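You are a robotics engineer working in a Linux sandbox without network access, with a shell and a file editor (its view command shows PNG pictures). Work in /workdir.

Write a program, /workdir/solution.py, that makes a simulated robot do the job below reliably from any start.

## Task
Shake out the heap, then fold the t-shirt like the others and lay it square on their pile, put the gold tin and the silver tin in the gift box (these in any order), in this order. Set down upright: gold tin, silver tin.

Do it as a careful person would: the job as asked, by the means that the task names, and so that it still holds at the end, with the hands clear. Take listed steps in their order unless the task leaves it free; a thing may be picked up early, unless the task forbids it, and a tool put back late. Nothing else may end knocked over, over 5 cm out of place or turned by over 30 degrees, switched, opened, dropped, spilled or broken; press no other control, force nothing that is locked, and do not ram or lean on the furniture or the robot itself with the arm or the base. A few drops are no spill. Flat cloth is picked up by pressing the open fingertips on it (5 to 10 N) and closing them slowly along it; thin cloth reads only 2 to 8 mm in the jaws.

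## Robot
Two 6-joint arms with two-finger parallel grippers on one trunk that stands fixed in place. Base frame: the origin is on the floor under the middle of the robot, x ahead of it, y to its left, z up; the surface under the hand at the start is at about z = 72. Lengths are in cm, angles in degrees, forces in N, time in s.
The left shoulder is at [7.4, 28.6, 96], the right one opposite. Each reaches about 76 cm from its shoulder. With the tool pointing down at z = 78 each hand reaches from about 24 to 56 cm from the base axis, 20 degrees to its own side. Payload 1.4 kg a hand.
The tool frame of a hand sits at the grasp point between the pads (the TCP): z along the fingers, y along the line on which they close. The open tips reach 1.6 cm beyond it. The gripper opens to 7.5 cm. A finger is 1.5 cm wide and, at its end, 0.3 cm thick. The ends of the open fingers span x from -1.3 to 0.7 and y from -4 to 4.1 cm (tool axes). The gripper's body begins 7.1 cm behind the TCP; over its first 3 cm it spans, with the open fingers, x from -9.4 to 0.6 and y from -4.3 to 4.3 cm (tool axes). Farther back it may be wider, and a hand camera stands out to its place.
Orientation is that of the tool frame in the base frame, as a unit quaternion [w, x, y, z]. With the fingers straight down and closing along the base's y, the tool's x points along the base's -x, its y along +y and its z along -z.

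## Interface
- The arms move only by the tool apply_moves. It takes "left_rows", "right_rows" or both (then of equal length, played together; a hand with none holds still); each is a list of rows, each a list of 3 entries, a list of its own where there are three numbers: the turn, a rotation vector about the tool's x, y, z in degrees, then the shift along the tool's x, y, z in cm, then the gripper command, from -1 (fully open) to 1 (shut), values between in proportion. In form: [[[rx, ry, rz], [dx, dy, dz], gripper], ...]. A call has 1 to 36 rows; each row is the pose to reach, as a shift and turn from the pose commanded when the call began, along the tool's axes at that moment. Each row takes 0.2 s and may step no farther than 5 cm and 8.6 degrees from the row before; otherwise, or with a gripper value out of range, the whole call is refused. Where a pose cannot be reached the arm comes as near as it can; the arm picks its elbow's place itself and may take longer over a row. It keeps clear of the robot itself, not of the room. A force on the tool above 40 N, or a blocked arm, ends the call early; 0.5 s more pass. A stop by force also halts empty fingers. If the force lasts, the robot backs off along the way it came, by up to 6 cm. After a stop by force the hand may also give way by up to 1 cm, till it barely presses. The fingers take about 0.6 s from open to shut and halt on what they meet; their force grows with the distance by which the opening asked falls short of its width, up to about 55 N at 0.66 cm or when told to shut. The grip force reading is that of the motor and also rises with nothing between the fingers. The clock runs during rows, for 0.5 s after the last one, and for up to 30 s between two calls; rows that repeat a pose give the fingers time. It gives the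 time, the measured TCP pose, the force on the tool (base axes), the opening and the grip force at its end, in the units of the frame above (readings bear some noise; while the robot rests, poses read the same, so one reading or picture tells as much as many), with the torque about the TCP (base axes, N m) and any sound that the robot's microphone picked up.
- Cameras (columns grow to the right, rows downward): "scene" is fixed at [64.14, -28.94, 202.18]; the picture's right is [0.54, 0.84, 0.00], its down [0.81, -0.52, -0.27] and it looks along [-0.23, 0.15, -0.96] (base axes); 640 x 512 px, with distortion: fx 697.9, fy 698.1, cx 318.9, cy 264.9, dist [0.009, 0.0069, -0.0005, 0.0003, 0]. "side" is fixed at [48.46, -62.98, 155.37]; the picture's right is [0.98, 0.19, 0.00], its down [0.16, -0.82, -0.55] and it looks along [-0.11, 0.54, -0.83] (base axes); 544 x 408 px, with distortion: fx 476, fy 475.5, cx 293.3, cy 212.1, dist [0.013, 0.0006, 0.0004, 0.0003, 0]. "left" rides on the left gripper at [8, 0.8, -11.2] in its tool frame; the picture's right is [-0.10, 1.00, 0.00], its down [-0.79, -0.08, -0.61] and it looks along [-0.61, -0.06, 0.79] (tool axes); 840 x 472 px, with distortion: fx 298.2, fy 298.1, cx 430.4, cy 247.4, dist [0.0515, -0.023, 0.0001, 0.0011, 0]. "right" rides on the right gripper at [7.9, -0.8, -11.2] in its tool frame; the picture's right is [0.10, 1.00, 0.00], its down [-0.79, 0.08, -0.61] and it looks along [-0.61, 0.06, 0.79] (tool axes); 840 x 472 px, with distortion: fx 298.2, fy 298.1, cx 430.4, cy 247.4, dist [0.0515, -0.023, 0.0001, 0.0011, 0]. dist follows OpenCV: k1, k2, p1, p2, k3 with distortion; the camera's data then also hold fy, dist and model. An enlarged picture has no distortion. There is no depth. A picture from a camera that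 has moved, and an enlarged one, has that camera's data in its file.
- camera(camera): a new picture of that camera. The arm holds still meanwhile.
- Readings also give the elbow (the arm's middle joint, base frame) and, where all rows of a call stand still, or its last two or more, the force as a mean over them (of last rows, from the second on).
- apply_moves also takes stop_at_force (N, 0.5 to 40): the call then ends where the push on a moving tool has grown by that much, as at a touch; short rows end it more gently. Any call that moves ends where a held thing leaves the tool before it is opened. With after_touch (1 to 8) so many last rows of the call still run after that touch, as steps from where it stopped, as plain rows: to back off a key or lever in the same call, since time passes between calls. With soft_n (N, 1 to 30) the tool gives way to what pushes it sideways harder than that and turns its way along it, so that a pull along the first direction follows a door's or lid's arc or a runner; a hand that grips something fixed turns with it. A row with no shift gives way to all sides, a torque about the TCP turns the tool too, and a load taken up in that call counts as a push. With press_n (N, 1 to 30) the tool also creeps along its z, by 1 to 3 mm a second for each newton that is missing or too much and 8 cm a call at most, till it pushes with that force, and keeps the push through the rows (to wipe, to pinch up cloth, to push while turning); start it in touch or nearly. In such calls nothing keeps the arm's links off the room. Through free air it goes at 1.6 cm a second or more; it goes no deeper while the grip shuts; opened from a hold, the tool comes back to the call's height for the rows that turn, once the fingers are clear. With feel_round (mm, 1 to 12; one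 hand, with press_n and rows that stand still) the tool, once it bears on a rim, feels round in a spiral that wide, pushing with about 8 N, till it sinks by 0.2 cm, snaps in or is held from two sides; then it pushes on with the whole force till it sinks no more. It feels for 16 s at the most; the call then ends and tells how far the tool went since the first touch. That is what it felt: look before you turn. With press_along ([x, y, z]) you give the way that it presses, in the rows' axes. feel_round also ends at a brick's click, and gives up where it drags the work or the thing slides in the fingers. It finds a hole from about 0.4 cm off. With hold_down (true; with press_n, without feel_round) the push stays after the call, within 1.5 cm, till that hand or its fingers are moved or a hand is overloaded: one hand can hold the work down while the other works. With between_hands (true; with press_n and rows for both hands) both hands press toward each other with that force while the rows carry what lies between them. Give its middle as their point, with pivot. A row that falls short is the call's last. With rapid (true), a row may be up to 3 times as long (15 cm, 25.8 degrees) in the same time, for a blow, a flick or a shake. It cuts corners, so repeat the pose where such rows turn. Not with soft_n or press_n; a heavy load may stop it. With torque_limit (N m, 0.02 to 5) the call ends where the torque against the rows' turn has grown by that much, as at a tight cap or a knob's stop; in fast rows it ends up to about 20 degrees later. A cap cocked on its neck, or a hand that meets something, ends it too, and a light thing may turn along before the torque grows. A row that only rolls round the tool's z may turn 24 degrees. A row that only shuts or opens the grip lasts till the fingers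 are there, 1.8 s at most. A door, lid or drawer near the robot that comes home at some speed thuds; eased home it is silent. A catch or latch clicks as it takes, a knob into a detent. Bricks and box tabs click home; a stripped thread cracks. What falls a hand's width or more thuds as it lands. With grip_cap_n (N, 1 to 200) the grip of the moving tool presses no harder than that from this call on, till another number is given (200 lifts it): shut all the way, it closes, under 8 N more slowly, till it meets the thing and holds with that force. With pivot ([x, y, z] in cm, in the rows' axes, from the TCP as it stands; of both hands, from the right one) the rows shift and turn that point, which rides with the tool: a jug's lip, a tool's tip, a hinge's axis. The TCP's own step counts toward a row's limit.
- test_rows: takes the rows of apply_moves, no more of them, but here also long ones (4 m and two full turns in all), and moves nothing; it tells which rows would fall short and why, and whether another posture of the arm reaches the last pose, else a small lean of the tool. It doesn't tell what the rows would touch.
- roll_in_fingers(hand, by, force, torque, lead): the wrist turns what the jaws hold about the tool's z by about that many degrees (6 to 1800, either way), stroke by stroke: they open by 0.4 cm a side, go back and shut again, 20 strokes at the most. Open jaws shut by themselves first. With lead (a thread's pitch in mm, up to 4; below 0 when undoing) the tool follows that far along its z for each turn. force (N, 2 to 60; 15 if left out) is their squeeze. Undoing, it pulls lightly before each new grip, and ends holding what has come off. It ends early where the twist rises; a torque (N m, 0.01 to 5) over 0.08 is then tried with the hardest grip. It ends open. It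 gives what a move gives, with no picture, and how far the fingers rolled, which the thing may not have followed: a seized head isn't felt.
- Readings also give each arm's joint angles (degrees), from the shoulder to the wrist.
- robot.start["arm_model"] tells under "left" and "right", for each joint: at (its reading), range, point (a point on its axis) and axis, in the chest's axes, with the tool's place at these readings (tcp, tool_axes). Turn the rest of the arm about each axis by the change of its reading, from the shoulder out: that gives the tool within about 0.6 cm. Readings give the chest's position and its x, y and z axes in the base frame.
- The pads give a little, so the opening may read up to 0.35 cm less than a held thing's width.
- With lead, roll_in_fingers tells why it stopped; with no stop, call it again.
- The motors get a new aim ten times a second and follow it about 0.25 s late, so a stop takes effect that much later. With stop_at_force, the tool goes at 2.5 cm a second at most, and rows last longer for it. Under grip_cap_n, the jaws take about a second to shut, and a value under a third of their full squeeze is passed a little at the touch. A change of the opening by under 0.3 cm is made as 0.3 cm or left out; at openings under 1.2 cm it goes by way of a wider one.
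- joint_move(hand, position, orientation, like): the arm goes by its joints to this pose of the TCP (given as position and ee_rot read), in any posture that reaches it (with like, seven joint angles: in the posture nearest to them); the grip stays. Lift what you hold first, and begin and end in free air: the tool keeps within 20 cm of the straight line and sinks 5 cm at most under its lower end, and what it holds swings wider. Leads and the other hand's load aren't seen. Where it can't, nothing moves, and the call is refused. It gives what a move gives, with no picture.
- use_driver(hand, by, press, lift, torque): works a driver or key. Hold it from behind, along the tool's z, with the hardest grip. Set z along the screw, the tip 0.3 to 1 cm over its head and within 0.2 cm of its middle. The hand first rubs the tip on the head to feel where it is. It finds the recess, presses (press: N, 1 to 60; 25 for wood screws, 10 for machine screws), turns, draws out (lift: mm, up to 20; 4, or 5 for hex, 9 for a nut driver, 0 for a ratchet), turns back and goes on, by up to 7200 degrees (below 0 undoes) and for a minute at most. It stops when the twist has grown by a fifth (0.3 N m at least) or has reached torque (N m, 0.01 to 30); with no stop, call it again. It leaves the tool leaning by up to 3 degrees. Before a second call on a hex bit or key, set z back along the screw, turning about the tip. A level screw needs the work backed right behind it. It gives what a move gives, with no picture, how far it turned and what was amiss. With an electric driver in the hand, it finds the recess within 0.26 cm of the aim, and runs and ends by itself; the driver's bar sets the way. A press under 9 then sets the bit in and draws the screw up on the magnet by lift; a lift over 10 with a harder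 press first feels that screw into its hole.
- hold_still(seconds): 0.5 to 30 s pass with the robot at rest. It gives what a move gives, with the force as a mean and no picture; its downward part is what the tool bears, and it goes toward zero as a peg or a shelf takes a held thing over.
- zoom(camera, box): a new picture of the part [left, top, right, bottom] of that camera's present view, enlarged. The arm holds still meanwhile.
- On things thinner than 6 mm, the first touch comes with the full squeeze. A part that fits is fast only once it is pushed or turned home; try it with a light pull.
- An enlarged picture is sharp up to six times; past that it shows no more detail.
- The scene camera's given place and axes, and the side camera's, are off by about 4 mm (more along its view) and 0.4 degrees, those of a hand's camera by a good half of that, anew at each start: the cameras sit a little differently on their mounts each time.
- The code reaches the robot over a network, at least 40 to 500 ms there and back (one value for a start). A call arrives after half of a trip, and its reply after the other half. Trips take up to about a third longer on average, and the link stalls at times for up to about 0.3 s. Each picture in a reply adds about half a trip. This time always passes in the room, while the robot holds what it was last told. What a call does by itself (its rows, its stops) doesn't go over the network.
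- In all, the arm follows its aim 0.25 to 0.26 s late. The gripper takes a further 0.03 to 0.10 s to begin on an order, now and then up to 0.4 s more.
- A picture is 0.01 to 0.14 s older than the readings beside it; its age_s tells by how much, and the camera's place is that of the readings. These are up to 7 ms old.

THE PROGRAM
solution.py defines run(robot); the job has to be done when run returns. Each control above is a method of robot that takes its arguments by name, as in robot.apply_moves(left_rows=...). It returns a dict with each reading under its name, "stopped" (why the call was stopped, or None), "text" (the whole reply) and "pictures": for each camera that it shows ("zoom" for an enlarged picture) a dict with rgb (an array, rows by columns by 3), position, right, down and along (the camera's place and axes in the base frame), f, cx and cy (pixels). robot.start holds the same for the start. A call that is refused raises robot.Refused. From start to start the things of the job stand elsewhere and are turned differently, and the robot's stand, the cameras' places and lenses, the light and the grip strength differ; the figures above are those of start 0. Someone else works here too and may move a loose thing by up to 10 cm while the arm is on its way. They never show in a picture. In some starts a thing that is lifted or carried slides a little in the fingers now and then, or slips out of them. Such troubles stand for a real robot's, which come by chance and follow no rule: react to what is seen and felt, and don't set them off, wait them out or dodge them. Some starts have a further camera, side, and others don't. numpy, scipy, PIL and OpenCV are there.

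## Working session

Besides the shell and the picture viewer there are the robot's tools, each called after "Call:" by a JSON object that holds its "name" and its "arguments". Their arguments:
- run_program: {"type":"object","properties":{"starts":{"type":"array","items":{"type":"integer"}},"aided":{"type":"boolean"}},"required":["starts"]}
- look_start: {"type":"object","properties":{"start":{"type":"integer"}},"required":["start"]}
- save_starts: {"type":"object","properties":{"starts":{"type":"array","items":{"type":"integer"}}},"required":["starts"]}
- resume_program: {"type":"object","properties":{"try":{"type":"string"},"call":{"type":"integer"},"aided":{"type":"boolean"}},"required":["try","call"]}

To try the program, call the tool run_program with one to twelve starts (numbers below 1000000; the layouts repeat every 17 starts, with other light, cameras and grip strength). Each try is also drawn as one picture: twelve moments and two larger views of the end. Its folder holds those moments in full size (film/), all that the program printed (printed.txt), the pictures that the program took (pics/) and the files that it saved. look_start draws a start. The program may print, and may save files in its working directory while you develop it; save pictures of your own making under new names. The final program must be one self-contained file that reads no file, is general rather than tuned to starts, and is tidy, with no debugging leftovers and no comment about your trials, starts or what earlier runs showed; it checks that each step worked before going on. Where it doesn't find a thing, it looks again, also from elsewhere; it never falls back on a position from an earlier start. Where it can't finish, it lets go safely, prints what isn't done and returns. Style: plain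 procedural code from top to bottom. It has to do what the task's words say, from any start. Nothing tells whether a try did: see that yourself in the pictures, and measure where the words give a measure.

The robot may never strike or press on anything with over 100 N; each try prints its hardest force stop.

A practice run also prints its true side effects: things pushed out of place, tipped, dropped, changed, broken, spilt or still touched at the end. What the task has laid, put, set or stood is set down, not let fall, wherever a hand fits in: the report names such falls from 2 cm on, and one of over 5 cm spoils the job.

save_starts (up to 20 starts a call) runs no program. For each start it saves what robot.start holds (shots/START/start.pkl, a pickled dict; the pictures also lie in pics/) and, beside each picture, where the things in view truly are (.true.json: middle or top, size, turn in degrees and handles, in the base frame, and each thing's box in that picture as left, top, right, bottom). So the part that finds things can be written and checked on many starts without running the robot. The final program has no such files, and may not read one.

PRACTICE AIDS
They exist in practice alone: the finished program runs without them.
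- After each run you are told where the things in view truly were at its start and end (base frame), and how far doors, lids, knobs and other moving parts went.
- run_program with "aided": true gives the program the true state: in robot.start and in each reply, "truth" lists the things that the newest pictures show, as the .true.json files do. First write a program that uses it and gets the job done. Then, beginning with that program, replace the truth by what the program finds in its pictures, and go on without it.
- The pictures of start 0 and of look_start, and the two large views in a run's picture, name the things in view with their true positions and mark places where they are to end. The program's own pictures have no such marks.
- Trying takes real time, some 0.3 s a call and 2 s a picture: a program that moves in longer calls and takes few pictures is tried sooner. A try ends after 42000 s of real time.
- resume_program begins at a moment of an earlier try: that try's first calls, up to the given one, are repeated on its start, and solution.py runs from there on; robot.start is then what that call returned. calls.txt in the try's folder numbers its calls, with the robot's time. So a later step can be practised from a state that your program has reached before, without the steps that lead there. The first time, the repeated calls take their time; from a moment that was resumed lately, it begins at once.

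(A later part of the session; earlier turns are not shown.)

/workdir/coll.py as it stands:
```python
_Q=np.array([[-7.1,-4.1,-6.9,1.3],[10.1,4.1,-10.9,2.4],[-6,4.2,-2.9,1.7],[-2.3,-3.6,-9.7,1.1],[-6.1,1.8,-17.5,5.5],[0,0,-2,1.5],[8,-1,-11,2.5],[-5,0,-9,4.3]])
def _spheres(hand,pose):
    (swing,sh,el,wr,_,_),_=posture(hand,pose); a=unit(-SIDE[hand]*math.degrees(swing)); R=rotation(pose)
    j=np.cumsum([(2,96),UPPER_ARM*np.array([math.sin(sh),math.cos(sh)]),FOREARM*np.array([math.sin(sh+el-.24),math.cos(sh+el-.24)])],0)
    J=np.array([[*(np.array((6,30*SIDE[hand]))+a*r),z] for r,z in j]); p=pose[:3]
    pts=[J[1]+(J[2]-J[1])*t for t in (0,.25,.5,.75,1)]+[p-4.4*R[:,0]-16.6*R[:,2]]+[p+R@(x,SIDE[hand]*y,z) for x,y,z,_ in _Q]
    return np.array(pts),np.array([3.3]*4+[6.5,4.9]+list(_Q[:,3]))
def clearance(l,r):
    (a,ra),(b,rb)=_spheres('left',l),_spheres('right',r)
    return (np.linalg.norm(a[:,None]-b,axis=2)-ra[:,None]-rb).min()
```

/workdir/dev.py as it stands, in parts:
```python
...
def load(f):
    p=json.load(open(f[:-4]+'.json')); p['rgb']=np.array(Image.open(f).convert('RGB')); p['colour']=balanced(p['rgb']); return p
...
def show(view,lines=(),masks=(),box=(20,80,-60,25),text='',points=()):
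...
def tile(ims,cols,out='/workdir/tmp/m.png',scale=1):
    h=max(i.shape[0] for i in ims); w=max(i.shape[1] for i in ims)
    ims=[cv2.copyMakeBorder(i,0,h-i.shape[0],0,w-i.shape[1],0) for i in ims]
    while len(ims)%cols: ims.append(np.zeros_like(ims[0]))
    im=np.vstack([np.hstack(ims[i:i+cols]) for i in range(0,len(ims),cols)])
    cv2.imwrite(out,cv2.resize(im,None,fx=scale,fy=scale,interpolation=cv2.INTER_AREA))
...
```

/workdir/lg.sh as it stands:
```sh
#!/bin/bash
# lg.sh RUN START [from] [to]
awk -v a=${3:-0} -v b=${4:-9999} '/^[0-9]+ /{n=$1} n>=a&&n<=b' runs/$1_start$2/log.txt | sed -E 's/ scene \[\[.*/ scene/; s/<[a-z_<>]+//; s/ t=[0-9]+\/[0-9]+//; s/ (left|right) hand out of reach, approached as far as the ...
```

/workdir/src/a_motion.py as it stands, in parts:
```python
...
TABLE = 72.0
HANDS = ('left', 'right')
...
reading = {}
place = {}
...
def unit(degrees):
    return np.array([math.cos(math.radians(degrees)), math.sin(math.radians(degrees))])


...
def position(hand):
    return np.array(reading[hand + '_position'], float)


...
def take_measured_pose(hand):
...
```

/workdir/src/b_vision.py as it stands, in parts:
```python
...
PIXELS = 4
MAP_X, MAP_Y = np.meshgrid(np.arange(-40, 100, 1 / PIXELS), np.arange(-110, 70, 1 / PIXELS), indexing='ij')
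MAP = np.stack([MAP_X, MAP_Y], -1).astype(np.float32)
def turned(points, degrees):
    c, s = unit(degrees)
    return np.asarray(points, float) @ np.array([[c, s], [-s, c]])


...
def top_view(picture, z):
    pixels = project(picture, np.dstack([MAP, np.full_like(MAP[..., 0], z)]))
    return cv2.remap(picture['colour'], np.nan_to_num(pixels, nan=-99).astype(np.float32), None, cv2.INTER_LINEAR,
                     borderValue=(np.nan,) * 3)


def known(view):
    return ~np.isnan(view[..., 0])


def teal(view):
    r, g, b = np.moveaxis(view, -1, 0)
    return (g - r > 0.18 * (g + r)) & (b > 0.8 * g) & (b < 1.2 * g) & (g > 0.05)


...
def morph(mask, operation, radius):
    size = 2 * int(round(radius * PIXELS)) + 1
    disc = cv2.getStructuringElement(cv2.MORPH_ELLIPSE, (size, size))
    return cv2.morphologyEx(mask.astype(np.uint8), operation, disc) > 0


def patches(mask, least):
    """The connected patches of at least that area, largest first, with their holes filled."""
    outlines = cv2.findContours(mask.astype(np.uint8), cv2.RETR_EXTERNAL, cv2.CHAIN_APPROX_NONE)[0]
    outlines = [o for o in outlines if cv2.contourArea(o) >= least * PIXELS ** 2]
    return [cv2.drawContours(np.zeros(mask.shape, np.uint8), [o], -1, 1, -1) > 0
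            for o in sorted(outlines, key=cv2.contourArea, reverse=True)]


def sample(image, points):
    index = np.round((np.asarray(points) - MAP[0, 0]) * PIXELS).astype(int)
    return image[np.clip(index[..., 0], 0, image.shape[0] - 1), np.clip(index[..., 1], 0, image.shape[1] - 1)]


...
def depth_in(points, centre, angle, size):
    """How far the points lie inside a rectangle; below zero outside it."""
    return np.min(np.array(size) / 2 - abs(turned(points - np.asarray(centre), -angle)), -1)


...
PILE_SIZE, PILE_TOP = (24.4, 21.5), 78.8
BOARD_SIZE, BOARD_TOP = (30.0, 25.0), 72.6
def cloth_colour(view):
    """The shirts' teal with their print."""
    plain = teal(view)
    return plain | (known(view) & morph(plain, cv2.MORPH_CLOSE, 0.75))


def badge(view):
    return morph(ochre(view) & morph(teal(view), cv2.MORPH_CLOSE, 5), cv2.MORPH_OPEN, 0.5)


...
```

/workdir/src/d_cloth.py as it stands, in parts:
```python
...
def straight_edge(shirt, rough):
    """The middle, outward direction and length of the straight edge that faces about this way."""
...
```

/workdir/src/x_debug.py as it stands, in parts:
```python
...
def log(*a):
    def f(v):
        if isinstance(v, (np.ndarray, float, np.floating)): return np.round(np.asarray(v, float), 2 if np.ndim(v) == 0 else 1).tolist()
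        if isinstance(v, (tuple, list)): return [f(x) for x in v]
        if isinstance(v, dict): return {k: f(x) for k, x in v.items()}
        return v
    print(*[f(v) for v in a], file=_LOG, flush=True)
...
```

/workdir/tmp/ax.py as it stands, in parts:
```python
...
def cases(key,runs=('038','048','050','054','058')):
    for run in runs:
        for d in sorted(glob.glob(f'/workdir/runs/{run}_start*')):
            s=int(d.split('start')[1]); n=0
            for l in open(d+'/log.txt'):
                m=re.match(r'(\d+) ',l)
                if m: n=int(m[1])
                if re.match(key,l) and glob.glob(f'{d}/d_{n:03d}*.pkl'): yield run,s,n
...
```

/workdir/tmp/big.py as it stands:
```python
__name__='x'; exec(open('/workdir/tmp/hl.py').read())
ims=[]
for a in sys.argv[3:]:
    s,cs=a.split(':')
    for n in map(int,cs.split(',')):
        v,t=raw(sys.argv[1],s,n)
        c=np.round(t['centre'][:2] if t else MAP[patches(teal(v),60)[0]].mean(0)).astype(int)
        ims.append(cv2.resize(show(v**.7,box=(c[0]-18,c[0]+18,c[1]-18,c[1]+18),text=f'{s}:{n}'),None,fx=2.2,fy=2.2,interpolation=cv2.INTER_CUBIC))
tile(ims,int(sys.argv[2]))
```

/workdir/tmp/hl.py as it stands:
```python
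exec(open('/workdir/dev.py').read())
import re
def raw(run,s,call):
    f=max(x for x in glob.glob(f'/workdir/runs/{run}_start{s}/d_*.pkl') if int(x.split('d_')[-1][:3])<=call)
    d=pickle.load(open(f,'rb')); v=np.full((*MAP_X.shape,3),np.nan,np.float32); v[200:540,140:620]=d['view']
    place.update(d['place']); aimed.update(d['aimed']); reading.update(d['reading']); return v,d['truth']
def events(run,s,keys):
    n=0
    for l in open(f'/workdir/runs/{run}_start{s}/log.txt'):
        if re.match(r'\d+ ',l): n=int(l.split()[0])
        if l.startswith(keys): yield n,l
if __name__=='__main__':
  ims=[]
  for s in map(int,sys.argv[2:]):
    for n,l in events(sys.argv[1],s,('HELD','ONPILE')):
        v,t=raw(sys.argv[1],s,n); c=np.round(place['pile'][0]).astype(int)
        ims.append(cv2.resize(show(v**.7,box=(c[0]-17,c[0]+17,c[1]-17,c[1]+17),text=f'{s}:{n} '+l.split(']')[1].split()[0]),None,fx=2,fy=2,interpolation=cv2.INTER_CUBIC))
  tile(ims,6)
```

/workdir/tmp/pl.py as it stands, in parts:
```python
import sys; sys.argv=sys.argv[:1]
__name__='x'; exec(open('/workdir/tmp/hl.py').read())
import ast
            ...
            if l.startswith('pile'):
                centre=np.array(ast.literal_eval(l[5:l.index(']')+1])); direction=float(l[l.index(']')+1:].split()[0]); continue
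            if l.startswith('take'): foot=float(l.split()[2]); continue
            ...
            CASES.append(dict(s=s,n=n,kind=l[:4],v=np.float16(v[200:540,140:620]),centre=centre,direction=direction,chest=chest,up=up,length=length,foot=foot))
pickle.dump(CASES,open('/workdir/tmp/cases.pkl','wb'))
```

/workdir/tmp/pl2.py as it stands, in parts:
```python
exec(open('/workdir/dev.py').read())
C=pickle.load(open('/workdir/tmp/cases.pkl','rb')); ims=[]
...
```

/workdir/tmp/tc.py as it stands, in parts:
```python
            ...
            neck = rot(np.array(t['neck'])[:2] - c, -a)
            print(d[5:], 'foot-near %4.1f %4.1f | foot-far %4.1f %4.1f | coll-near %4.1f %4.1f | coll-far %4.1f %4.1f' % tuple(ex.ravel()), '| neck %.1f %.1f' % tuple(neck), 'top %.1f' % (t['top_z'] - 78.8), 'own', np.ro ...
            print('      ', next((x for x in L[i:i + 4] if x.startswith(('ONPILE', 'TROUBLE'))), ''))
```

View /workdir/tmp/m.png

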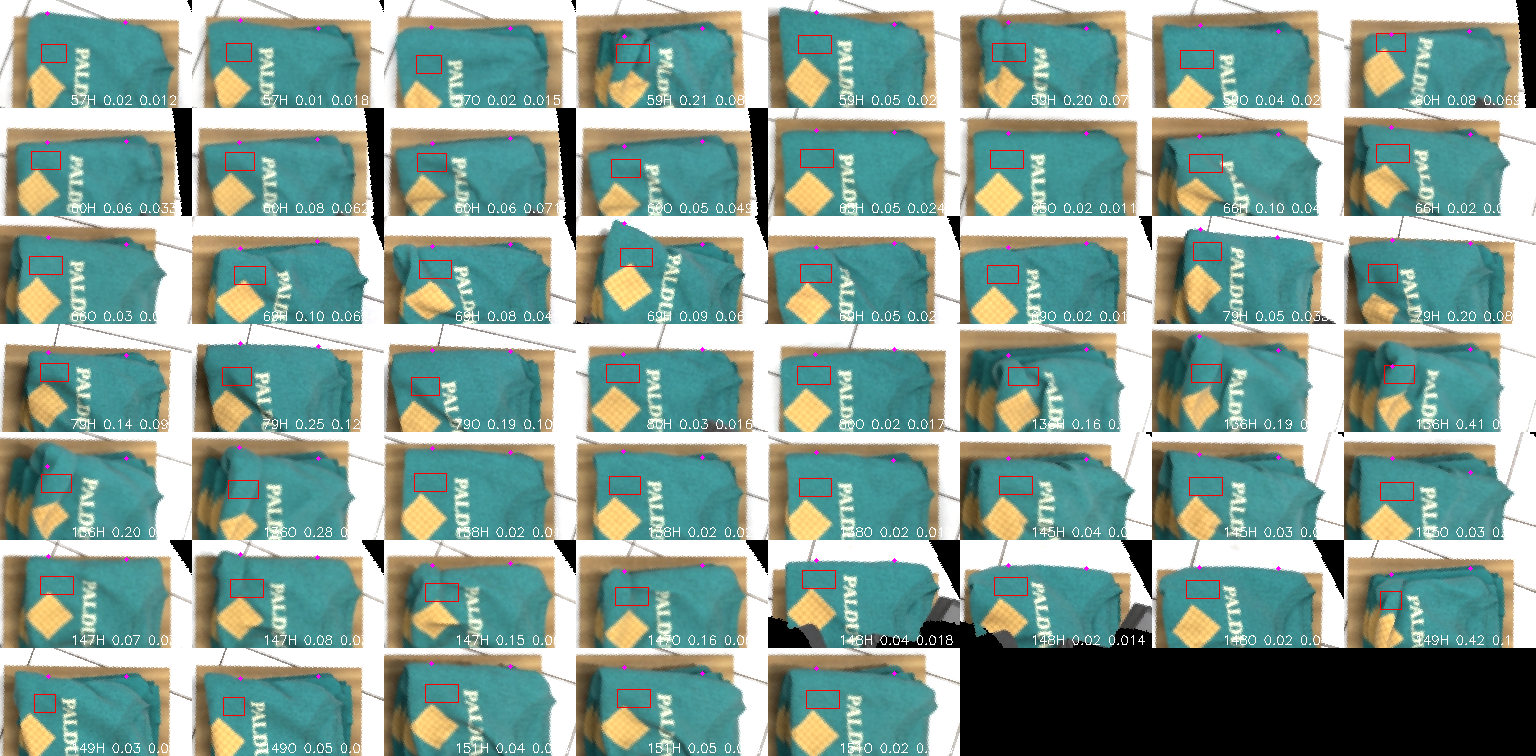

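```bash
cd /workdir; cat > tmp/pl3.py <<'EOF'
exec(open('/workdir/dev.py').read())
C=pickle.load(open('/workdir/tmp/cases.pkl','rb')); ims=[]
def top_edges2(view, centre, direction, side):
    steps = np.arange(6.25, 20, 0.25)
    beyond = []
    for start in centre + np.outer((-8, 5), unit(direction)):
        rays = sample(view, start + turned(np.dstack(np.meshgrid(steps, np.arange(-1.5, 1.6, 0.25))), direction + side))
        light = rays[..., 1].mean(0)
        shaded = light < 0.93 * np.maximum.accumulate(light)
        end = np.argmax((teal(rays).mean(0) < 0.5) | shaded | (steps == steps[-1]))
        hidden = known(rays[:, end]).mean() < 0.5
        beyond.append(max(steps[end] - PILE_SIZE[1] / 2, 0 if hidden else -9))
    return np.array(beyond)
def top_edges3(view, centre, direction, side):
    steps = np.arange(6.25, 20, 0.25)
    beyond = []
    for start in centre + np.outer((-8, 5), unit(direction)):
        rays = sample(view, start + turned(np.dstack(np.meshgrid(steps, np.arange(-1.5, 1.6, 0.25))), direction + side))
        light = rays[..., 1].mean(0)
        shaded = np.append([False] * 3, light[3:] < 0.945 * light[:-3])
        end = np.argmax((teal(rays).mean(0) < 0.5) | shaded | (steps == steps[-1]))
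        hidden = known(rays[:, end]).mean() < 0.5
        beyond.append(max(steps[end] - PILE_SIZE[1] / 2, 0 if hidden else -9))
    return np.array(beyond)
for c in C:
    if c['s'] in (79,69): continue
    v=np.full((*MAP_X.shape,3),np.nan,np.float32); v[200:540,140:620]=c['v']
    d=c['direction']
    Q=c['centre']+turned(np.dstack(np.meshgrid(np.arange(-14,14,1/8),np.arange(15,2,-1/8))),d)
    g=cv2.blur(np.nan_to_num(sample(v,Q))[...,1],(3,3)); g=g/np.median(g[60:])
    im=cv2.cvtColor(np.clip((g-1)*450+150,0,255).astype(np.uint8),cv2.COLOR_GRAY2BGR)
    px=lambda p:(int((turned(p-c['centre'],-d)[0]+14)*8),int((15-turned(p-c['centre'],-d)[1])*8))
    for f,col,o in ((top_edges,(255,0,255),-.7),(top_edges2,(0,0,255),0),(top_edges3,(0,255,0),.7)):
        for a,b in zip((-8,5),f(v,c['centre'],d,90)): cv2.circle(im,px(c['centre']+turned((a+o,b+10.75),d)),2,col,-1)
    cv2.putText(im,'%d%s'%(c['s'],c['kind'][0]),(130,100),0,.45,(255,0,0),1); ims.append(im)
while len(ims)%7: ims.append(np.zeros_like(ims[0]))
cv2.imwrite('/workdir/tmp/m.png',np.vstack([np.hstack(ims[i:i+7]) for i in range(0,len(ims),7)]))
EOF
python3 tmp/pl3.py
```

```text
(no output)
```

View /workdir/tmp/m.png

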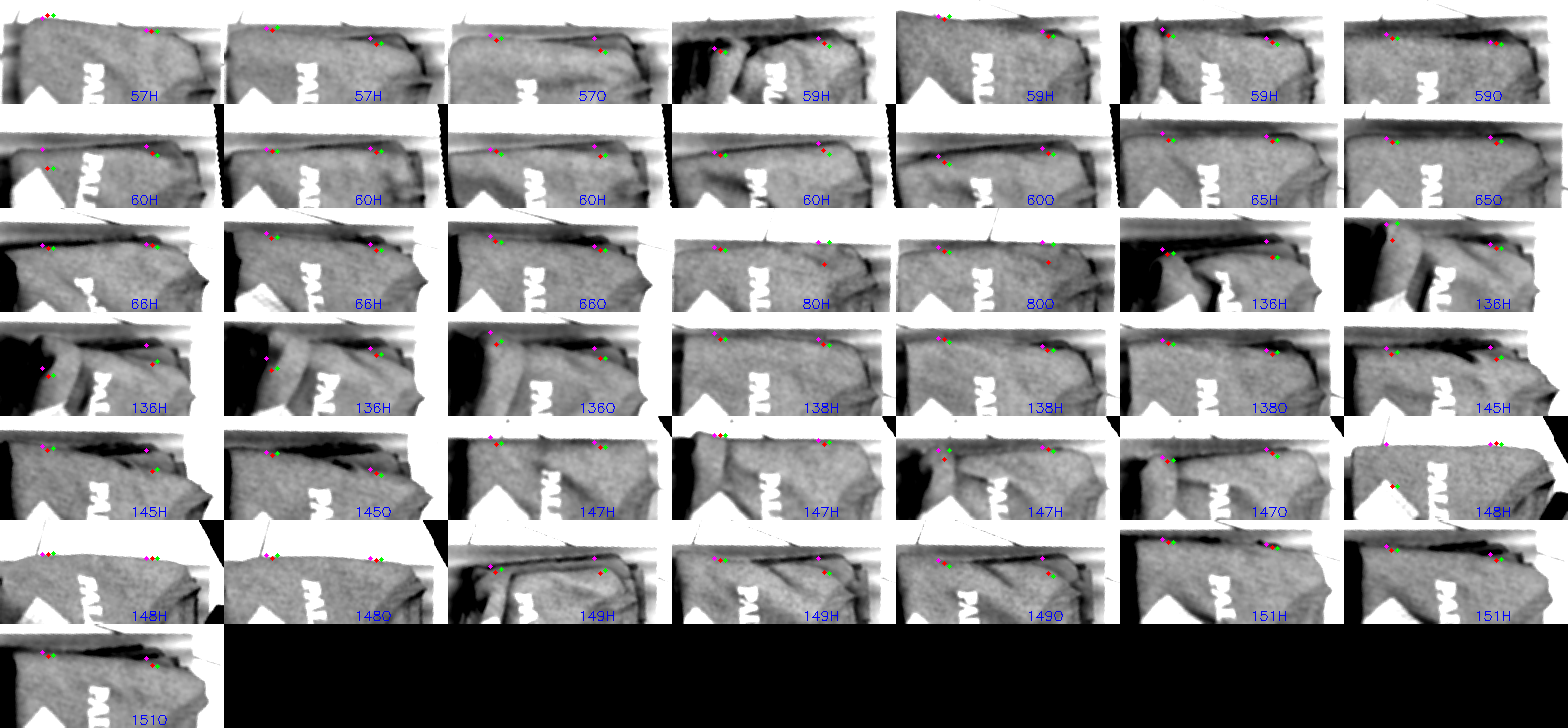

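```bash
cd /workdir; python3 - <<'EOF'
import glob,re,collections
H=collections.Counter(); T=collections.Counter()
for d in sorted(glob.glob('runs/0[456][0-9]_start*')):
    if d[5:8] not in ('048','054','058','067'): continue
    try: L=open(d+'/log.txt').read().split('\n')
    except: continue
    low=[]
    for i,l in enumerate(L):
        m=re.match(r'(\d+) (pinch|carry|shake|lower)',l)
        if m:
            for w in re.findall(r' w(\d\.\d+)',l):
                w=float(w)
                if m.group(2)=='pinch' and w<1.5: H[round(min(w,.3)/.02)*2]+=1
                if w<.1: low.append('%s%s:%.2f'%(m.group(2)[0],m.group(1),w))
        if 'left the tool' in l and 'TEXT' in l: low.append('LEFT@'+L[i-1][:22])
        if l.startswith('TROUBLE') and d[5:8] in ('058','067') and '141' not in d: T[l[8:60]]+=1
    if low: print(d[5:],' '.join(low)[:260])
print(sorted(H.items())); print(T)
EOF
```

```text
048_start0 p239:0.00 p245:0.00
048_start11 p76:0.00 p178:0.00
048_start15 LEFT@88 pinch<turn_over t=1
048_start4 LEFT@154 pinch<take_tip t=3 p210:0.03 c211:0.03 c212:0.03 c213:0.03 c214:0.03 c215:0.03 s216:0.03 c217:0.03 l220:0.03 p227:0.00 l234:0.03 c238:0.03 s239:0.03 c240:0.03 c247:0.03 s248:0.03 c249:0.03 l252:0.03 c260:0.03 c261:0.03 s262:0.03 c263:0.03 l266:0.03 c2
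048_start8 c317:0.08 LEFT@317 carry<spread t=670 l318:0.08 p354:0.00
054_start62 p33:0.00 p39:0.00 p45:0.00 p53:0.00 p59:0.00 p65:0.00 p73:0.00 p79:0.00 p85:0.00 p93:0.00 p99:0.00 p105:0.00 p113:0.00 p119:0.00 p125:0.00 p133:0.00 p139:0.00 p145:0.00 p153:0.00 p159:0.00 p165:0.00 p176:0.00 p182:0.00 p188:0.00
058_start54 p63:0.00 p363:0.00
058_start60 p116:0.07 c117:0.07 c118:0.07 c119:0.07 c120:0.07 c121:0.08 s122:0.07 c123:0.07 l125:0.07
058_start65 p58:0.00
058_start72 p75:0.00 p302:0.00
058_start79 p167:0.00
067_start138 LEFT@18 drag_tray<slide_tra
067_start140 p110:0.00 LEFT@122 pinch<take_tip t=2 p329:0.00 p379:0.00 p438:0.06
067_start141 p39:0.08 c40:0.07 s41:0.07 c42:0.07 c48:0.07 c49:0.07 c50:0.07 s51:0.07 c52:0.07 l55:0.07 c63:0.07 c64:0.07 c65:0.07 c66:0.07 c67:0.07 s68:0.06 c69:0.06 LEFT@75 look_at<see_shirt t c211:0.00 LEFT@211 carry_tin<put_tin_
067_start148 p345:0.00
[(0, 42), (4, 1), (6, 1), (8, 2), (10, 1), (12, 1), (14, 3), (16, 25), (18, 5), (20, 60), (22, 17), (24, 70), (26, 23), (28, 72), (30, 544)]
Counter({'the folded shirt is not square': 8, 'the hem was not found': 5, 'the fold across the shirt is crooked': 4, 'a move was cut short': 3, 'the shirt did not open out': 2, 'the shirt does not lie neat on the pile': 2, 'the fingers did not catch the fold': 1})
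```

```bash
cd /workdir; W=170 ./lg.sh 067 140 147 157; W=170 ./lg.sh 067 140 314 331; python3 tmp/big.py 067 6 140:147,151,157,318,324 143:87,91,97,109,132,411,415,421,433,452 149:143,156,176
```

```text
147 see_shirt side
LAID 32.6 ['H1:4', 'H0:6']
collar [56.8, -17.0] 1.94
148 carry l 34.8,0.0,93.0,-46,4,46 e-0.4,-0.8,-0.5 11° F-1,-10,-1 w0.49 | r 34.8,-34.0,93.0,-8,0,8 e-1.0,1.6,-0.2 9° F-1,11,-1 w0.20
149 carry l 52.8,-0.4,77.0,-33,22,33 e-0.3,-0.2,2.0 10° F-1,-7,0 w0.43 | r 52.8,-33.5,77.0,-4,2,4 e0.4,1.3,0.7 10° F-2,7,-0 w0.20
150 see_shirt scene
151 see_shirt side
hem 22.96 3.33
152 carry l 56.1,-0.7,76.5,-32,28,32 e-0.2,-0.2,0.4 10° F-2,-8,-0 w0.43 | r 56.1,-33.3,76.5,-4,10,4 e0.3,0.6,-0.1 10° F2,7,-0 w0.20
153 carry l 56.1,-1.0,75.0,-32,28,32 e0.5,-0.2,0.8 10° F-4,-6,4 w0.46 | r 56.1,-33.0,75.0,-3,10,3 e0.3,0.1,0.5 9° F-1,8,0 w0.20
154 let_go l 56.6,-1.2,76.1,-32,28,32 e0.1,-0.2,0.2 12° F-4,-6,7 w2.99 | r 56.4,-32.9,75.8,-3,10,3 e-0.3,-5.0,-0.4 2° F0,-0,1 w2.99
155 let_go l 56.6,-1.4,86.3,-32,32,32 e-0.7,5.4,-4.7 1° F2,-0,-0 w3.04 | r 56.1,-37.9,85.3,-3,14,3 e0.4,-0.3,-0.6 2° F3,-0,0 w2.99
156 park l 26.0,42.0,100.0,31,6,0 e0.6,0.5,0.5 1° F1,-0,-1 w3.04 | r 22.0,-54.0,100.0,-56,8,0 e-0.8,-0.5,-1.0 1° F-1,-1,-0 w2.99
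157 see_shirt scene
HALF [36.7, -18.9] 173.56 26.69 [21.25, 23.37, 23.5]
TROUBLE the fold across the shirt is crooked
314 see_shirt side
LAID 32.6 ['H1:3', 'H0:4']
collar [59.0, -17.0] 0.0
315 carry l 37.0,0.0,93.0,-44,6,44 e-0.6,-0.4,0.0 5° F-2,-4,-0 w0.35 | r 37.0,-34.0,93.0,-7,0,7 e-0.6,1.1,-0.3 6° F-3,6,-1 w0.35
316 carry l 55.0,-0.4,77.0,-32,26,32 e-0.7,0.3,0.4 4° F-1,-4,1 w0.35 | r 55.0,-33.5,77.0,-4,8,4 e0.5,0.9,0.9 6° F2,4,0 w0.35
317 see_shirt scene
318 see_shirt side
hem 24.13 5.66
319 carry l 60.7,-0.7,76.5,-29,38,29 e-0.3,0.1,-0.1 4° F-3,-2,2 w0.35 | r 60.7,-33.3,76.5,-3,20,3 e-0.2,0.2,-0.2 6° F-1,4,-0 w0.35
320 carry l 60.7,-1.0,75.0,-30,40,30 e0.9,-0.2,1.4 5° F0,-3,3 w0.35 | r 60.7,-33.0,75.0,-3,20,3 e0.1,-0.2,-0.0 5° F-1,3,0 w0.35
321 let_go l 61.5,-1.2,76.7,-30,40,30 e-0.1,-0.6,0.1 6° F-2,-5,5 w2.99 | r 60.7,-33.2,75.3,-3,20,3 e0.3,-2.5,-0.2 4° F1,-1,0 w3.04
322 let_go l 61.4,-1.8,86.8,-30,44,30 e-0.3,3.4,-4.1 3° F1,-0,0 w3.04 | r 61.0,-35.7,85.1,-3,24,3 e-0.1,0.2,-0.6 4° F3,-1,-0 w3.04
323 park l 26.0,42.0,100.0,31,6,0 e1.1,-0.4,2.6 4° F-1,1,0 w3.04 | r 22.0,-54.0,100.0,-56,8,0 e-0.6,2.7,0.7 4° F0,1,-1 w3.04
324 see_shirt scene
HALF [40.6, -17.5] 172.45 32.39 [21.38, 23.5, 23.88]
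325 sight l 43.0,-2.2,78.9,-90,6,0 e-0.9,0.7,-0.5 2° F-1,2,-0 w7.51 | r 38.9,-32.7,78.9,90,0,0 e0.9,-1.8,-0.1 4° F1,-0,1 w7.31
326 sight left
misfit left [43.0, -2.4] [1.0, -4.0] [0.8, -2.8]
327 sight right
misfit right [38.9, -32.7] [-0.0, -0.0] [0.0, 0.0]
328 pinch l 43.8,-5.1,77.1,-90,8,0 e-0.1,0.2,-0.8 2° F-2,1,1 w3.97 | r 38.9,-32.7,77.1,90,0,0 e0.1,-0.3,-0.2 4° F0,-0,1 w4.00
329 pinch l 43.8,-5.1,76.4,-90,8,0 e-0.7,0.3,-1.2 4° F-1,2,0 w0.00 | r 38.9,-32.7,76.4,90,0,0 e-0.7,-0.1,-0.9 5° F1,0,-0 w0.41
330 let_go l 43.1,-4.8,75.5,-90,8,0 e0.0,-0.1,0.0 4° F0,-1,-0 w2.99
331 let_go l 43.1,-4.9,85.5,-90,16,0 e0.8,-1.0,0.5 2° F2,-1,-0 w2.99
TROUBLE the fingers did not catch the fold
```

View /workdir/tmp/m.png

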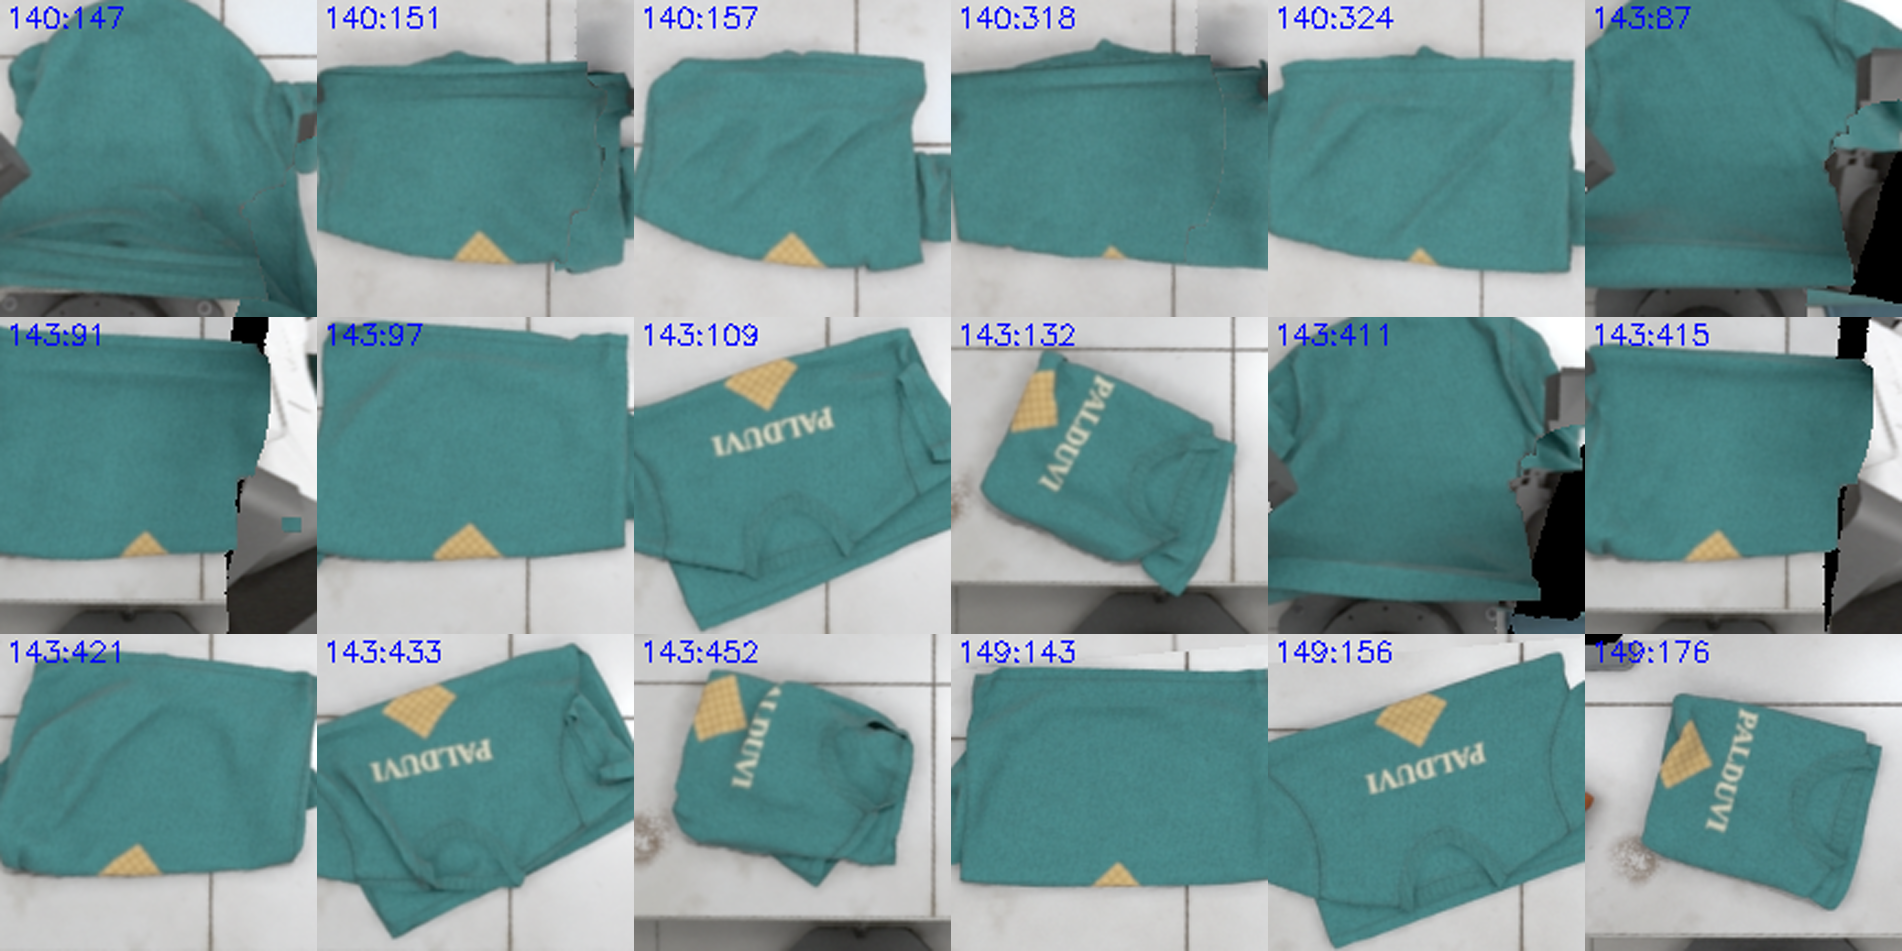

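```bash
cd /workdir; cat > tmp/hem.py <<'EOF'
import sys; sys.argv=sys.argv[:1]
__name__='x'; exec(open('/workdir/tmp/hl.py').read())
def info(run,s,n,y):
    v,t=raw(run,s,n)
    zone=(MAP_X>place['edge']-1)&(depth_in(MAP,*place['pile'][:2],BOARD_SIZE)<-1)
    shirt=patches(morph(cloth_colour(v)|badge(v),cv2.MORPH_CLOSE,.5)&zone,60)[0]
    e=straight_edge(shirt,180)[0][0]; far=MAP_X[shirt&(abs(MAP_Y-y)<6)].max()
    B=badge(v)&shirt&(MAP_X<e+7)&(abs(MAP_Y-y)<9)
    oc=np.array(t['own_corners'])
    return e,far,math.sqrt(B.sum())/PIXELS,oc[:2,0].mean(),(t.get('neck') or [0])[0],np.mean([position(h)[0] for h in HANDS])
for run in ('058','067'):
  for d in sorted(glob.glob(f'/workdir/runs/{run}_start*')):
    s=int(d.split('start')[-1]); st=0
    for n,l in events(run,s,('collar','hem ','HALF','PACKET','TROUBLE')):
        if l.startswith('collar'):
            if st: print()
            st=0; cx,cy=eval(l[7:l.index(']')+1]); nc=n
        elif l.startswith('hem'):
            v,t=raw(run,s,nc); a=info(run,s,n,cy); print('%3d collar %.1f(true %.1f) | edge %.1f far %.1f b %.1f hem %.1f neck %.1f hand %.1f'%(s,cx,t['neck'][0],*a),'| go',l.split()[2],end=' '); st=1
        elif l.startswith('HALF') and st==1:
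            a=info(run,s,n,cy); print('| edge %.1f b %.1f over %.1f neck %.1f'%(a[0],a[2],a[3]-a[4],a[4]),end=' '); st=2
        elif l.startswith('PACKET'):
            w=l.split('along')[1].split(); print('| foot',w[0],w[1],end='')
    if st: print()
EOF
python3 tmp/hem.py
```

```text
 54 collar 56.5(true 54.3) | edge 34.3 far 61.2 b 1.7 hem 55.8 neck 54.4 hand 52.7 | go [34.3, | edge 40.5 b 1.4 over 4.0 neck 59.7 
 54 collar 58.2(true 59.2) | edge 35.8 far 60.8 b 0.0 hem 55.5 neck 59.1 hand 54.2 | go [35.8, | edge 39.9 b 1.3 over 2.5 neck 60.8 
 57 collar 61.0(true 61.2) | edge 37.1 far 61.2 b 0.0 hem 57.9 neck 61.5 hand 56.8 | go [37.1, | edge 42.6 b 1.0 over -2.5 neck 66.6 | foot -9.34 15.38| foot -9.5 15.46
 59 collar 61.2(true 60.4) | edge 37.4 far 61.2 b 0.0 hem 57.3 neck 60.5 hand 57.0 | go [37.4, | edge 41.4 b 0.0 over -1.5 neck 64.4 | foot -10.49 14.87| foot -10.5 14.85
 60 collar 59.5(true 59.1) | edge 36.4 far 60.0 b 0.0 hem 56.0 neck 59.3 hand 55.2 | go [36.4, | edge 39.8 b 1.0 over -1.1 neck 62.2 | foot -11.61 12.47
 60 collar 58.5(true 57.9) | edge 34.7 far 58.5 b 0.0 hem 54.5 neck 58.0 hand 54.1 | go [34.7, | edge 38.0 b 0.0 over 0.1 neck 60.6 | foot -9.23 14.99| foot -9.23 14.99
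 61 collar 58.2(true 58.9) | edge 34.6 far 58.2 b 0.0 hem 54.1 neck 58.9 hand 54.2 | go [34.6, | edge 37.5 b 0.0 over -2.5 neck 62.0 | foot -11.52 16.68
 61 collar 59.2(true 59.8) | edge 35.7 far 59.8 b 0.0 hem 56.4 neck 60.1 hand 55.2 | go [35.7, | edge 40.0 b 0.0 over -2.9 neck 64.8 | foot -11.47 15.16| foot -11.47 15.18
 65 collar 58.8(true 58.9) | edge 34.6 far 59.0 b 0.0 hem 54.5 neck 59.1 hand 54.1 | go [34.6, | edge 40.0 b 0.0 over -1.7 neck 64.3 | foot -10.57 14.86| foot -10.55 14.86
 66 collar 59.0(true 58.0) | edge 35.5 far 59.2 b 0.0 hem 55.3 neck 58.1 hand 54.9 | go [35.5, | edge 39.1 b 0.0 over -0.2 neck 61.5 | foot -10.13 14.88| foot -10.12 14.76
 69 collar 61.0(true 60.9) | edge 37.1 far 61.8 b 0.0 hem 57.4 neck 61.4 hand 56.6 | go [37.1, | edge 43.2 b 0.0 over -3.5 neck 67.5 | foot -12.27 15.11
 69 collar 58.8(true 58.2) | edge 34.6 far 59.0 b 0.0 hem 55.0 neck 58.2 hand 54.4 | go [34.6, | edge 40.0 b 0.0 over -1.5 neck 63.2 | foot -10.77 15.34| foot -10.76 14.95
 72 collar 57.8(true 57.5) | edge 34.3 far 57.8 b 1.0 hem 53.6 neck 57.5 hand 53.3 | go [34.3, | edge 40.1 b 1.2 over -3.2 neck 62.8 | foot -9.25 15.84
 72 collar 57.5(true 56.4) | edge 33.5 far 57.8 b 0.0 hem 53.6 neck 56.6 hand 53.3 | go [33.5, | edge 39.0 b 0.0 over -1.1 neck 61.6 | foot -9.81 14.75
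 72 collar 59.0(true 58.9) | edge 35.6 far 59.2 b 1.6 hem 56.0 neck 59.2 hand 54.6 | go [35.6, | edge 41.2 b 1.2 over -2.7 neck 64.7 
 79 collar 61.5(true 61.2) | edge 37.6 far 61.8 b 0.0 hem 57.5 neck 61.3 hand 57.1 | go [37.6, | edge 43.0 b 1.2 over 0.7 neck 65.6 | foot -9.18 15.48| foot -9.12 15.49
 80 collar 57.2(true 57.2) | edge 33.7 far 57.2 b 0.0 hem 53.9 neck 57.2 hand 53.0 | go [33.7, | edge 36.7 b 0.0 over 0.5 neck 59.8 | foot -10.03 15.55| foot -10.03 18.12
 80 collar 58.0(true 57.9) | edge 34.8 far 58.2 b 0.0 hem 54.8 neck 58.0 hand 53.9 | go [34.8, | edge 37.3 b 0.0 over -0.2 neck 60.5 | foot -10.7 15.02| foot -10.71 15.2
136 collar 59.8(true 58.8) | edge 36.3 far 60.0 b 0.0 hem 57.6 neck 59.0 hand 56.1 | go 4.87 | edge 40.1 b 0.0 over 0.2 neck 62.6 | foot -9.8 14.4
138 collar 60.5(true 60.2) | edge 36.5 far 60.8 b 0.0 hem 58.4 neck 60.4 hand 56.5 | go 5.85 | edge 42.1 b 0.0 over -0.5 neck 65.7 | foot -9.94 14.91
140 collar 56.8(true 56.1) | edge 33.8 far 56.8 b 1.5 hem 53.9 neck 56.5 hand 52.8 | go 3.33 | edge 36.7 b 1.6 over -0.2 neck 58.7 
140 collar 59.0(true 58.7) | edge 34.9 far 59.0 b 0.0 hem 56.1 neck 58.8 hand 54.9 | go 5.66 | edge 40.6 b 0.0 over -0.8 neck 63.8 
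143 collar 58.2(true 55.7) | edge 35.1 far 59.8 b 1.4 hem 56.5 neck 55.8 hand 54.7 | go 6.76 | edge 39.8 b 1.7 over 4.6 neck 59.1 | foot -7.88 19.37
143 collar 58.8(true 55.2) | edge 35.9 far 59.0 b 1.4 hem 55.5 neck 55.3 hand 54.6 | go 3.54 | edge 39.2 b 1.5 over 2.1 neck 58.1 | foot -7.52 19.01
145 collar 58.2(true 58.5) | edge 34.7 far 58.2 b 0.0 hem 54.9 neck 58.5 hand 54.1 | go 4.52 | edge 37.9 b 1.0 over -1.5 neck 61.6 | foot -11.0 13.36
147 collar 63.5(true 62.5) | edge 39.7 far 64.0 b 0.0 hem 61.0 neck 63.1 hand 59.3 | go 6.1 | edge 46.1 b 0.0 over -1.3 neck 69.4 | foot -10.83 14.26
148 collar 58.0(true 58.5) | edge 34.4 far 58.2 b 0.0 hem 55.5 neck 58.7 hand 54.2 | go 5.06 | edge 38.4 b 0.0 over -1.2 neck 62.2 | foot -10.62 15.01
149 collar 59.0(true 58.3) | edge 35.1 far 59.0 b 0.0 hem 56.1 neck 58.3 hand 54.9 | go 5.22 | edge 38.7 b 1.5 over 2.4 neck 60.2 | foot -8.58 16.38
151 collar 60.8(true 59.4) | edge 37.4 far 61.0 b 0.0 hem 57.5 neck 59.6 hand 56.4 | go 4.64 | edge 41.9 b 0.0 over -0.3 neck 63.7 | foot -10.58 13.46
```

```bash
cd /workdir; python3 - <<'EOF'
import json,glob
seen={}
for s in (16,33):
  for f in glob.glob('/workdir/shots/%d/pics/*.true.json'%s):
    t=json.load(open(f))
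    for x in (t if isinstance(t,list) else t.get('things',t)):
        seen[x['name']]=(x.get('centre') or x.get('top'),x.get('size'),x.get('yaw'))
for k,v in seen.items(): print(k,v)
EOF
cat dev.py | head -40; cat > tmp/l16.py <<'EOF'
exec(open('/workdir/dev.py').read())
ims=[]
for s in (16,33):
    st=pickle.load(open(f'/workdir/shots/{s}/start.pkl','rb')); reading.update(st)
    for h in HANDS: take_measured_pose(h)
    for c in ('scene','side'):
        if c in st['pictures']: ims.append(show(top_view({**st['pictures'][c],'name':c,'camera':c},TABLE) if False else top_view(load(s,c),TABLE),box=(-10,95,-85,55),text=f'{s} {c}'))
tile(ims,3)
A=[]
for f in glob.glob('/workdir/runs/06[07]_start*/d_*_shirt.pkl')[::3]:
    d=pickle.load(open(f,'rb')); v=np.float32(d['view']); P=MAP[200:540,140:620]
    A.append(((cloth_colour(v)|badge(v))&(P[...,0]>d['place']['edge']-1)&(depth_in(P,*d['place']['pile'][:2],BOARD_SIZE)<-1)).sum()/16)
print(np.sort(A)[:12].round())
EOF
python3 tmp/l16.py
```

```text
teal promo t-shirt ([12.5, -56.5, 75.5], None, None)
gold tin ([27.4, -18.3, 75.3], [4.1, 4.1, 5.8], -137.0)
gift box ([33.8, -30.7, 74.9], [12.5, 12.5, 5.0], -137.0)
silver tin ([21.9, -23.3, 75.3], [4.1, 4.1, 5.8], -137.0)
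gift tray ([29.7, -26.3, 72.5], [15.0, 27.0, 1.1], -137.0)
barcode reader clear key ([46.2, 1.6, 76.3], None, None)
barcode reader power key ([48.9, 2.3, 76.3], None, None)
barcode reader ([48.1, 0.0, 74.2], [15.1, 6.2, 4.4], -75.0)
import os,json,glob,sys,pickle
import numpy as np, cv2
from PIL import Image
for _f in sorted(glob.glob('/workdir/src/[a-e]_*.py')): exec(open(_f).read())
def log(*a): LOGS.append(a)
LOGS=[]
def dump(*a,**k): pass
def load(f):
    p=json.load(open(f[:-4]+'.json')); p['rgb']=np.array(Image.open(f).convert('RGB')); p['colour']=balanced(p['rgb']); return p
def truth(n,cam='*'):
    t=sum([(lambda j: j if isinstance(j,list) else j['things'])(json.load(open(f))) for f in glob.glob(f'/workdir/shots/{n}/pics/000_{cam}.true.json')],[])
    return {x['name']:x for x in t if 'centre' in x}
SHOTS=sorted(int(d) for d in os.listdir('/workdir/shots'))
def fine(p,z,box,k=12):
    X_,Y_=np.meshgrid(np.arange(box[1],box[0],-1/k),np.arange(box[3],box[2],-1/k),indexing='ij')
    px=project(p,np.dstack([X_,Y_,np.full_like(X_,z)]))
    im=cv2.remap(p['rgb'],np.nan_to_num(px,nan=-99).astype(np.float32),None,cv2.INTER_CUBIC)[:,:,::-1].copy()
    for x in range(int(np.ceil(box[0]/5))*5,box[1],5):
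        r=int((box[1]-x)*k); im[min(r,len(im)-1),::4]=(0,0,255); cv2.putText(im,str(x),(0,r),0,0.4,(0,0,255))
    for y in range(int(np.ceil(box[2]/5))*5,box[3],5):
        c=min(int((box[3]-y)*k),im.shape[1]-1); im[::4,c]=(0,0,255); cv2.putText(im,str(y),(c,10),0,0.4,(0,0,255))
    return im
def corners_of(c,a,size): return turned(np.array([(1,1),(1,-1),(-1,-1),(-1,1)])*np.array(size)/2,a)+c
def show(view,lines=(),masks=(),box=(20,80,-60,25),text='',points=()):
    im=np.clip(np.nan_to_num(view)*215,0,255).astype(np.uint8)[:,:,::-1].copy()
    px=lambda p:(int((p[1]+110)*PIXELS),int((p[0]+40)*PIXELS))
    for m,c in zip(masks,((0,255,255),(255,0,255),(0,128,255))):
        cv2.drawContours(im,cv2.findContours(m.astype(np.uint8),cv2.RETR_LIST,cv2.CHAIN_APPROX_NONE)[0],-1,c,1)
    for P in lines: cv2.polylines(im,[np.array([px(p) for p in P])],True,(0,0,255),1)
    for p in points:
        if p is not None: cv2.circle(im,px(p),3,(0,0,255),-1)
    a,b=px((box[0],box[2])),px((box[1],box[3]))
    im=im[a[1]:b[1],a[0]:b[0]][::-1,::-1].copy()
    cv2.putText(im,text,(2,12),0,0.42,(255,0,0),1); return im
def tile(ims,cols,out='/workdir/tmp/m.png',scale=1):
    h=max(i.shape[0] for i in ims); w=max(i.shape[1] for i in ims)
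    ims=[cv2.copyMakeBorder(i,0,h-i.shape[0],0,w-i.shape[1],0) for i in ims]
    while len(ims)%cols: ims.append(np.zeros_like(ims[0]))
    im=np.vstack([np.hstack(ims[i:i+cols]) for i in range(0,len(ims),cols)])
    cv2.imwrite(out,cv2.resize(im,None,fx=scale,fy=scale,interpolation=cv2.INTER_AREA))Traceback (most recent call last):
  File "/workdir/tmp/l16.py", line 7, in <module>
    if c in st['pictures']: ims.append(show(top_view({**st['pictures'][c],'name':c,'camera':c},TABLE) if False else top_view(load(s,c),TABLE),box=(-10,95,-85,55),text=f'{s} {c}'))
                                                                                                                             ~~~~^^^^^
TypeError: load() takes 1 positional argument but 2 were given
```

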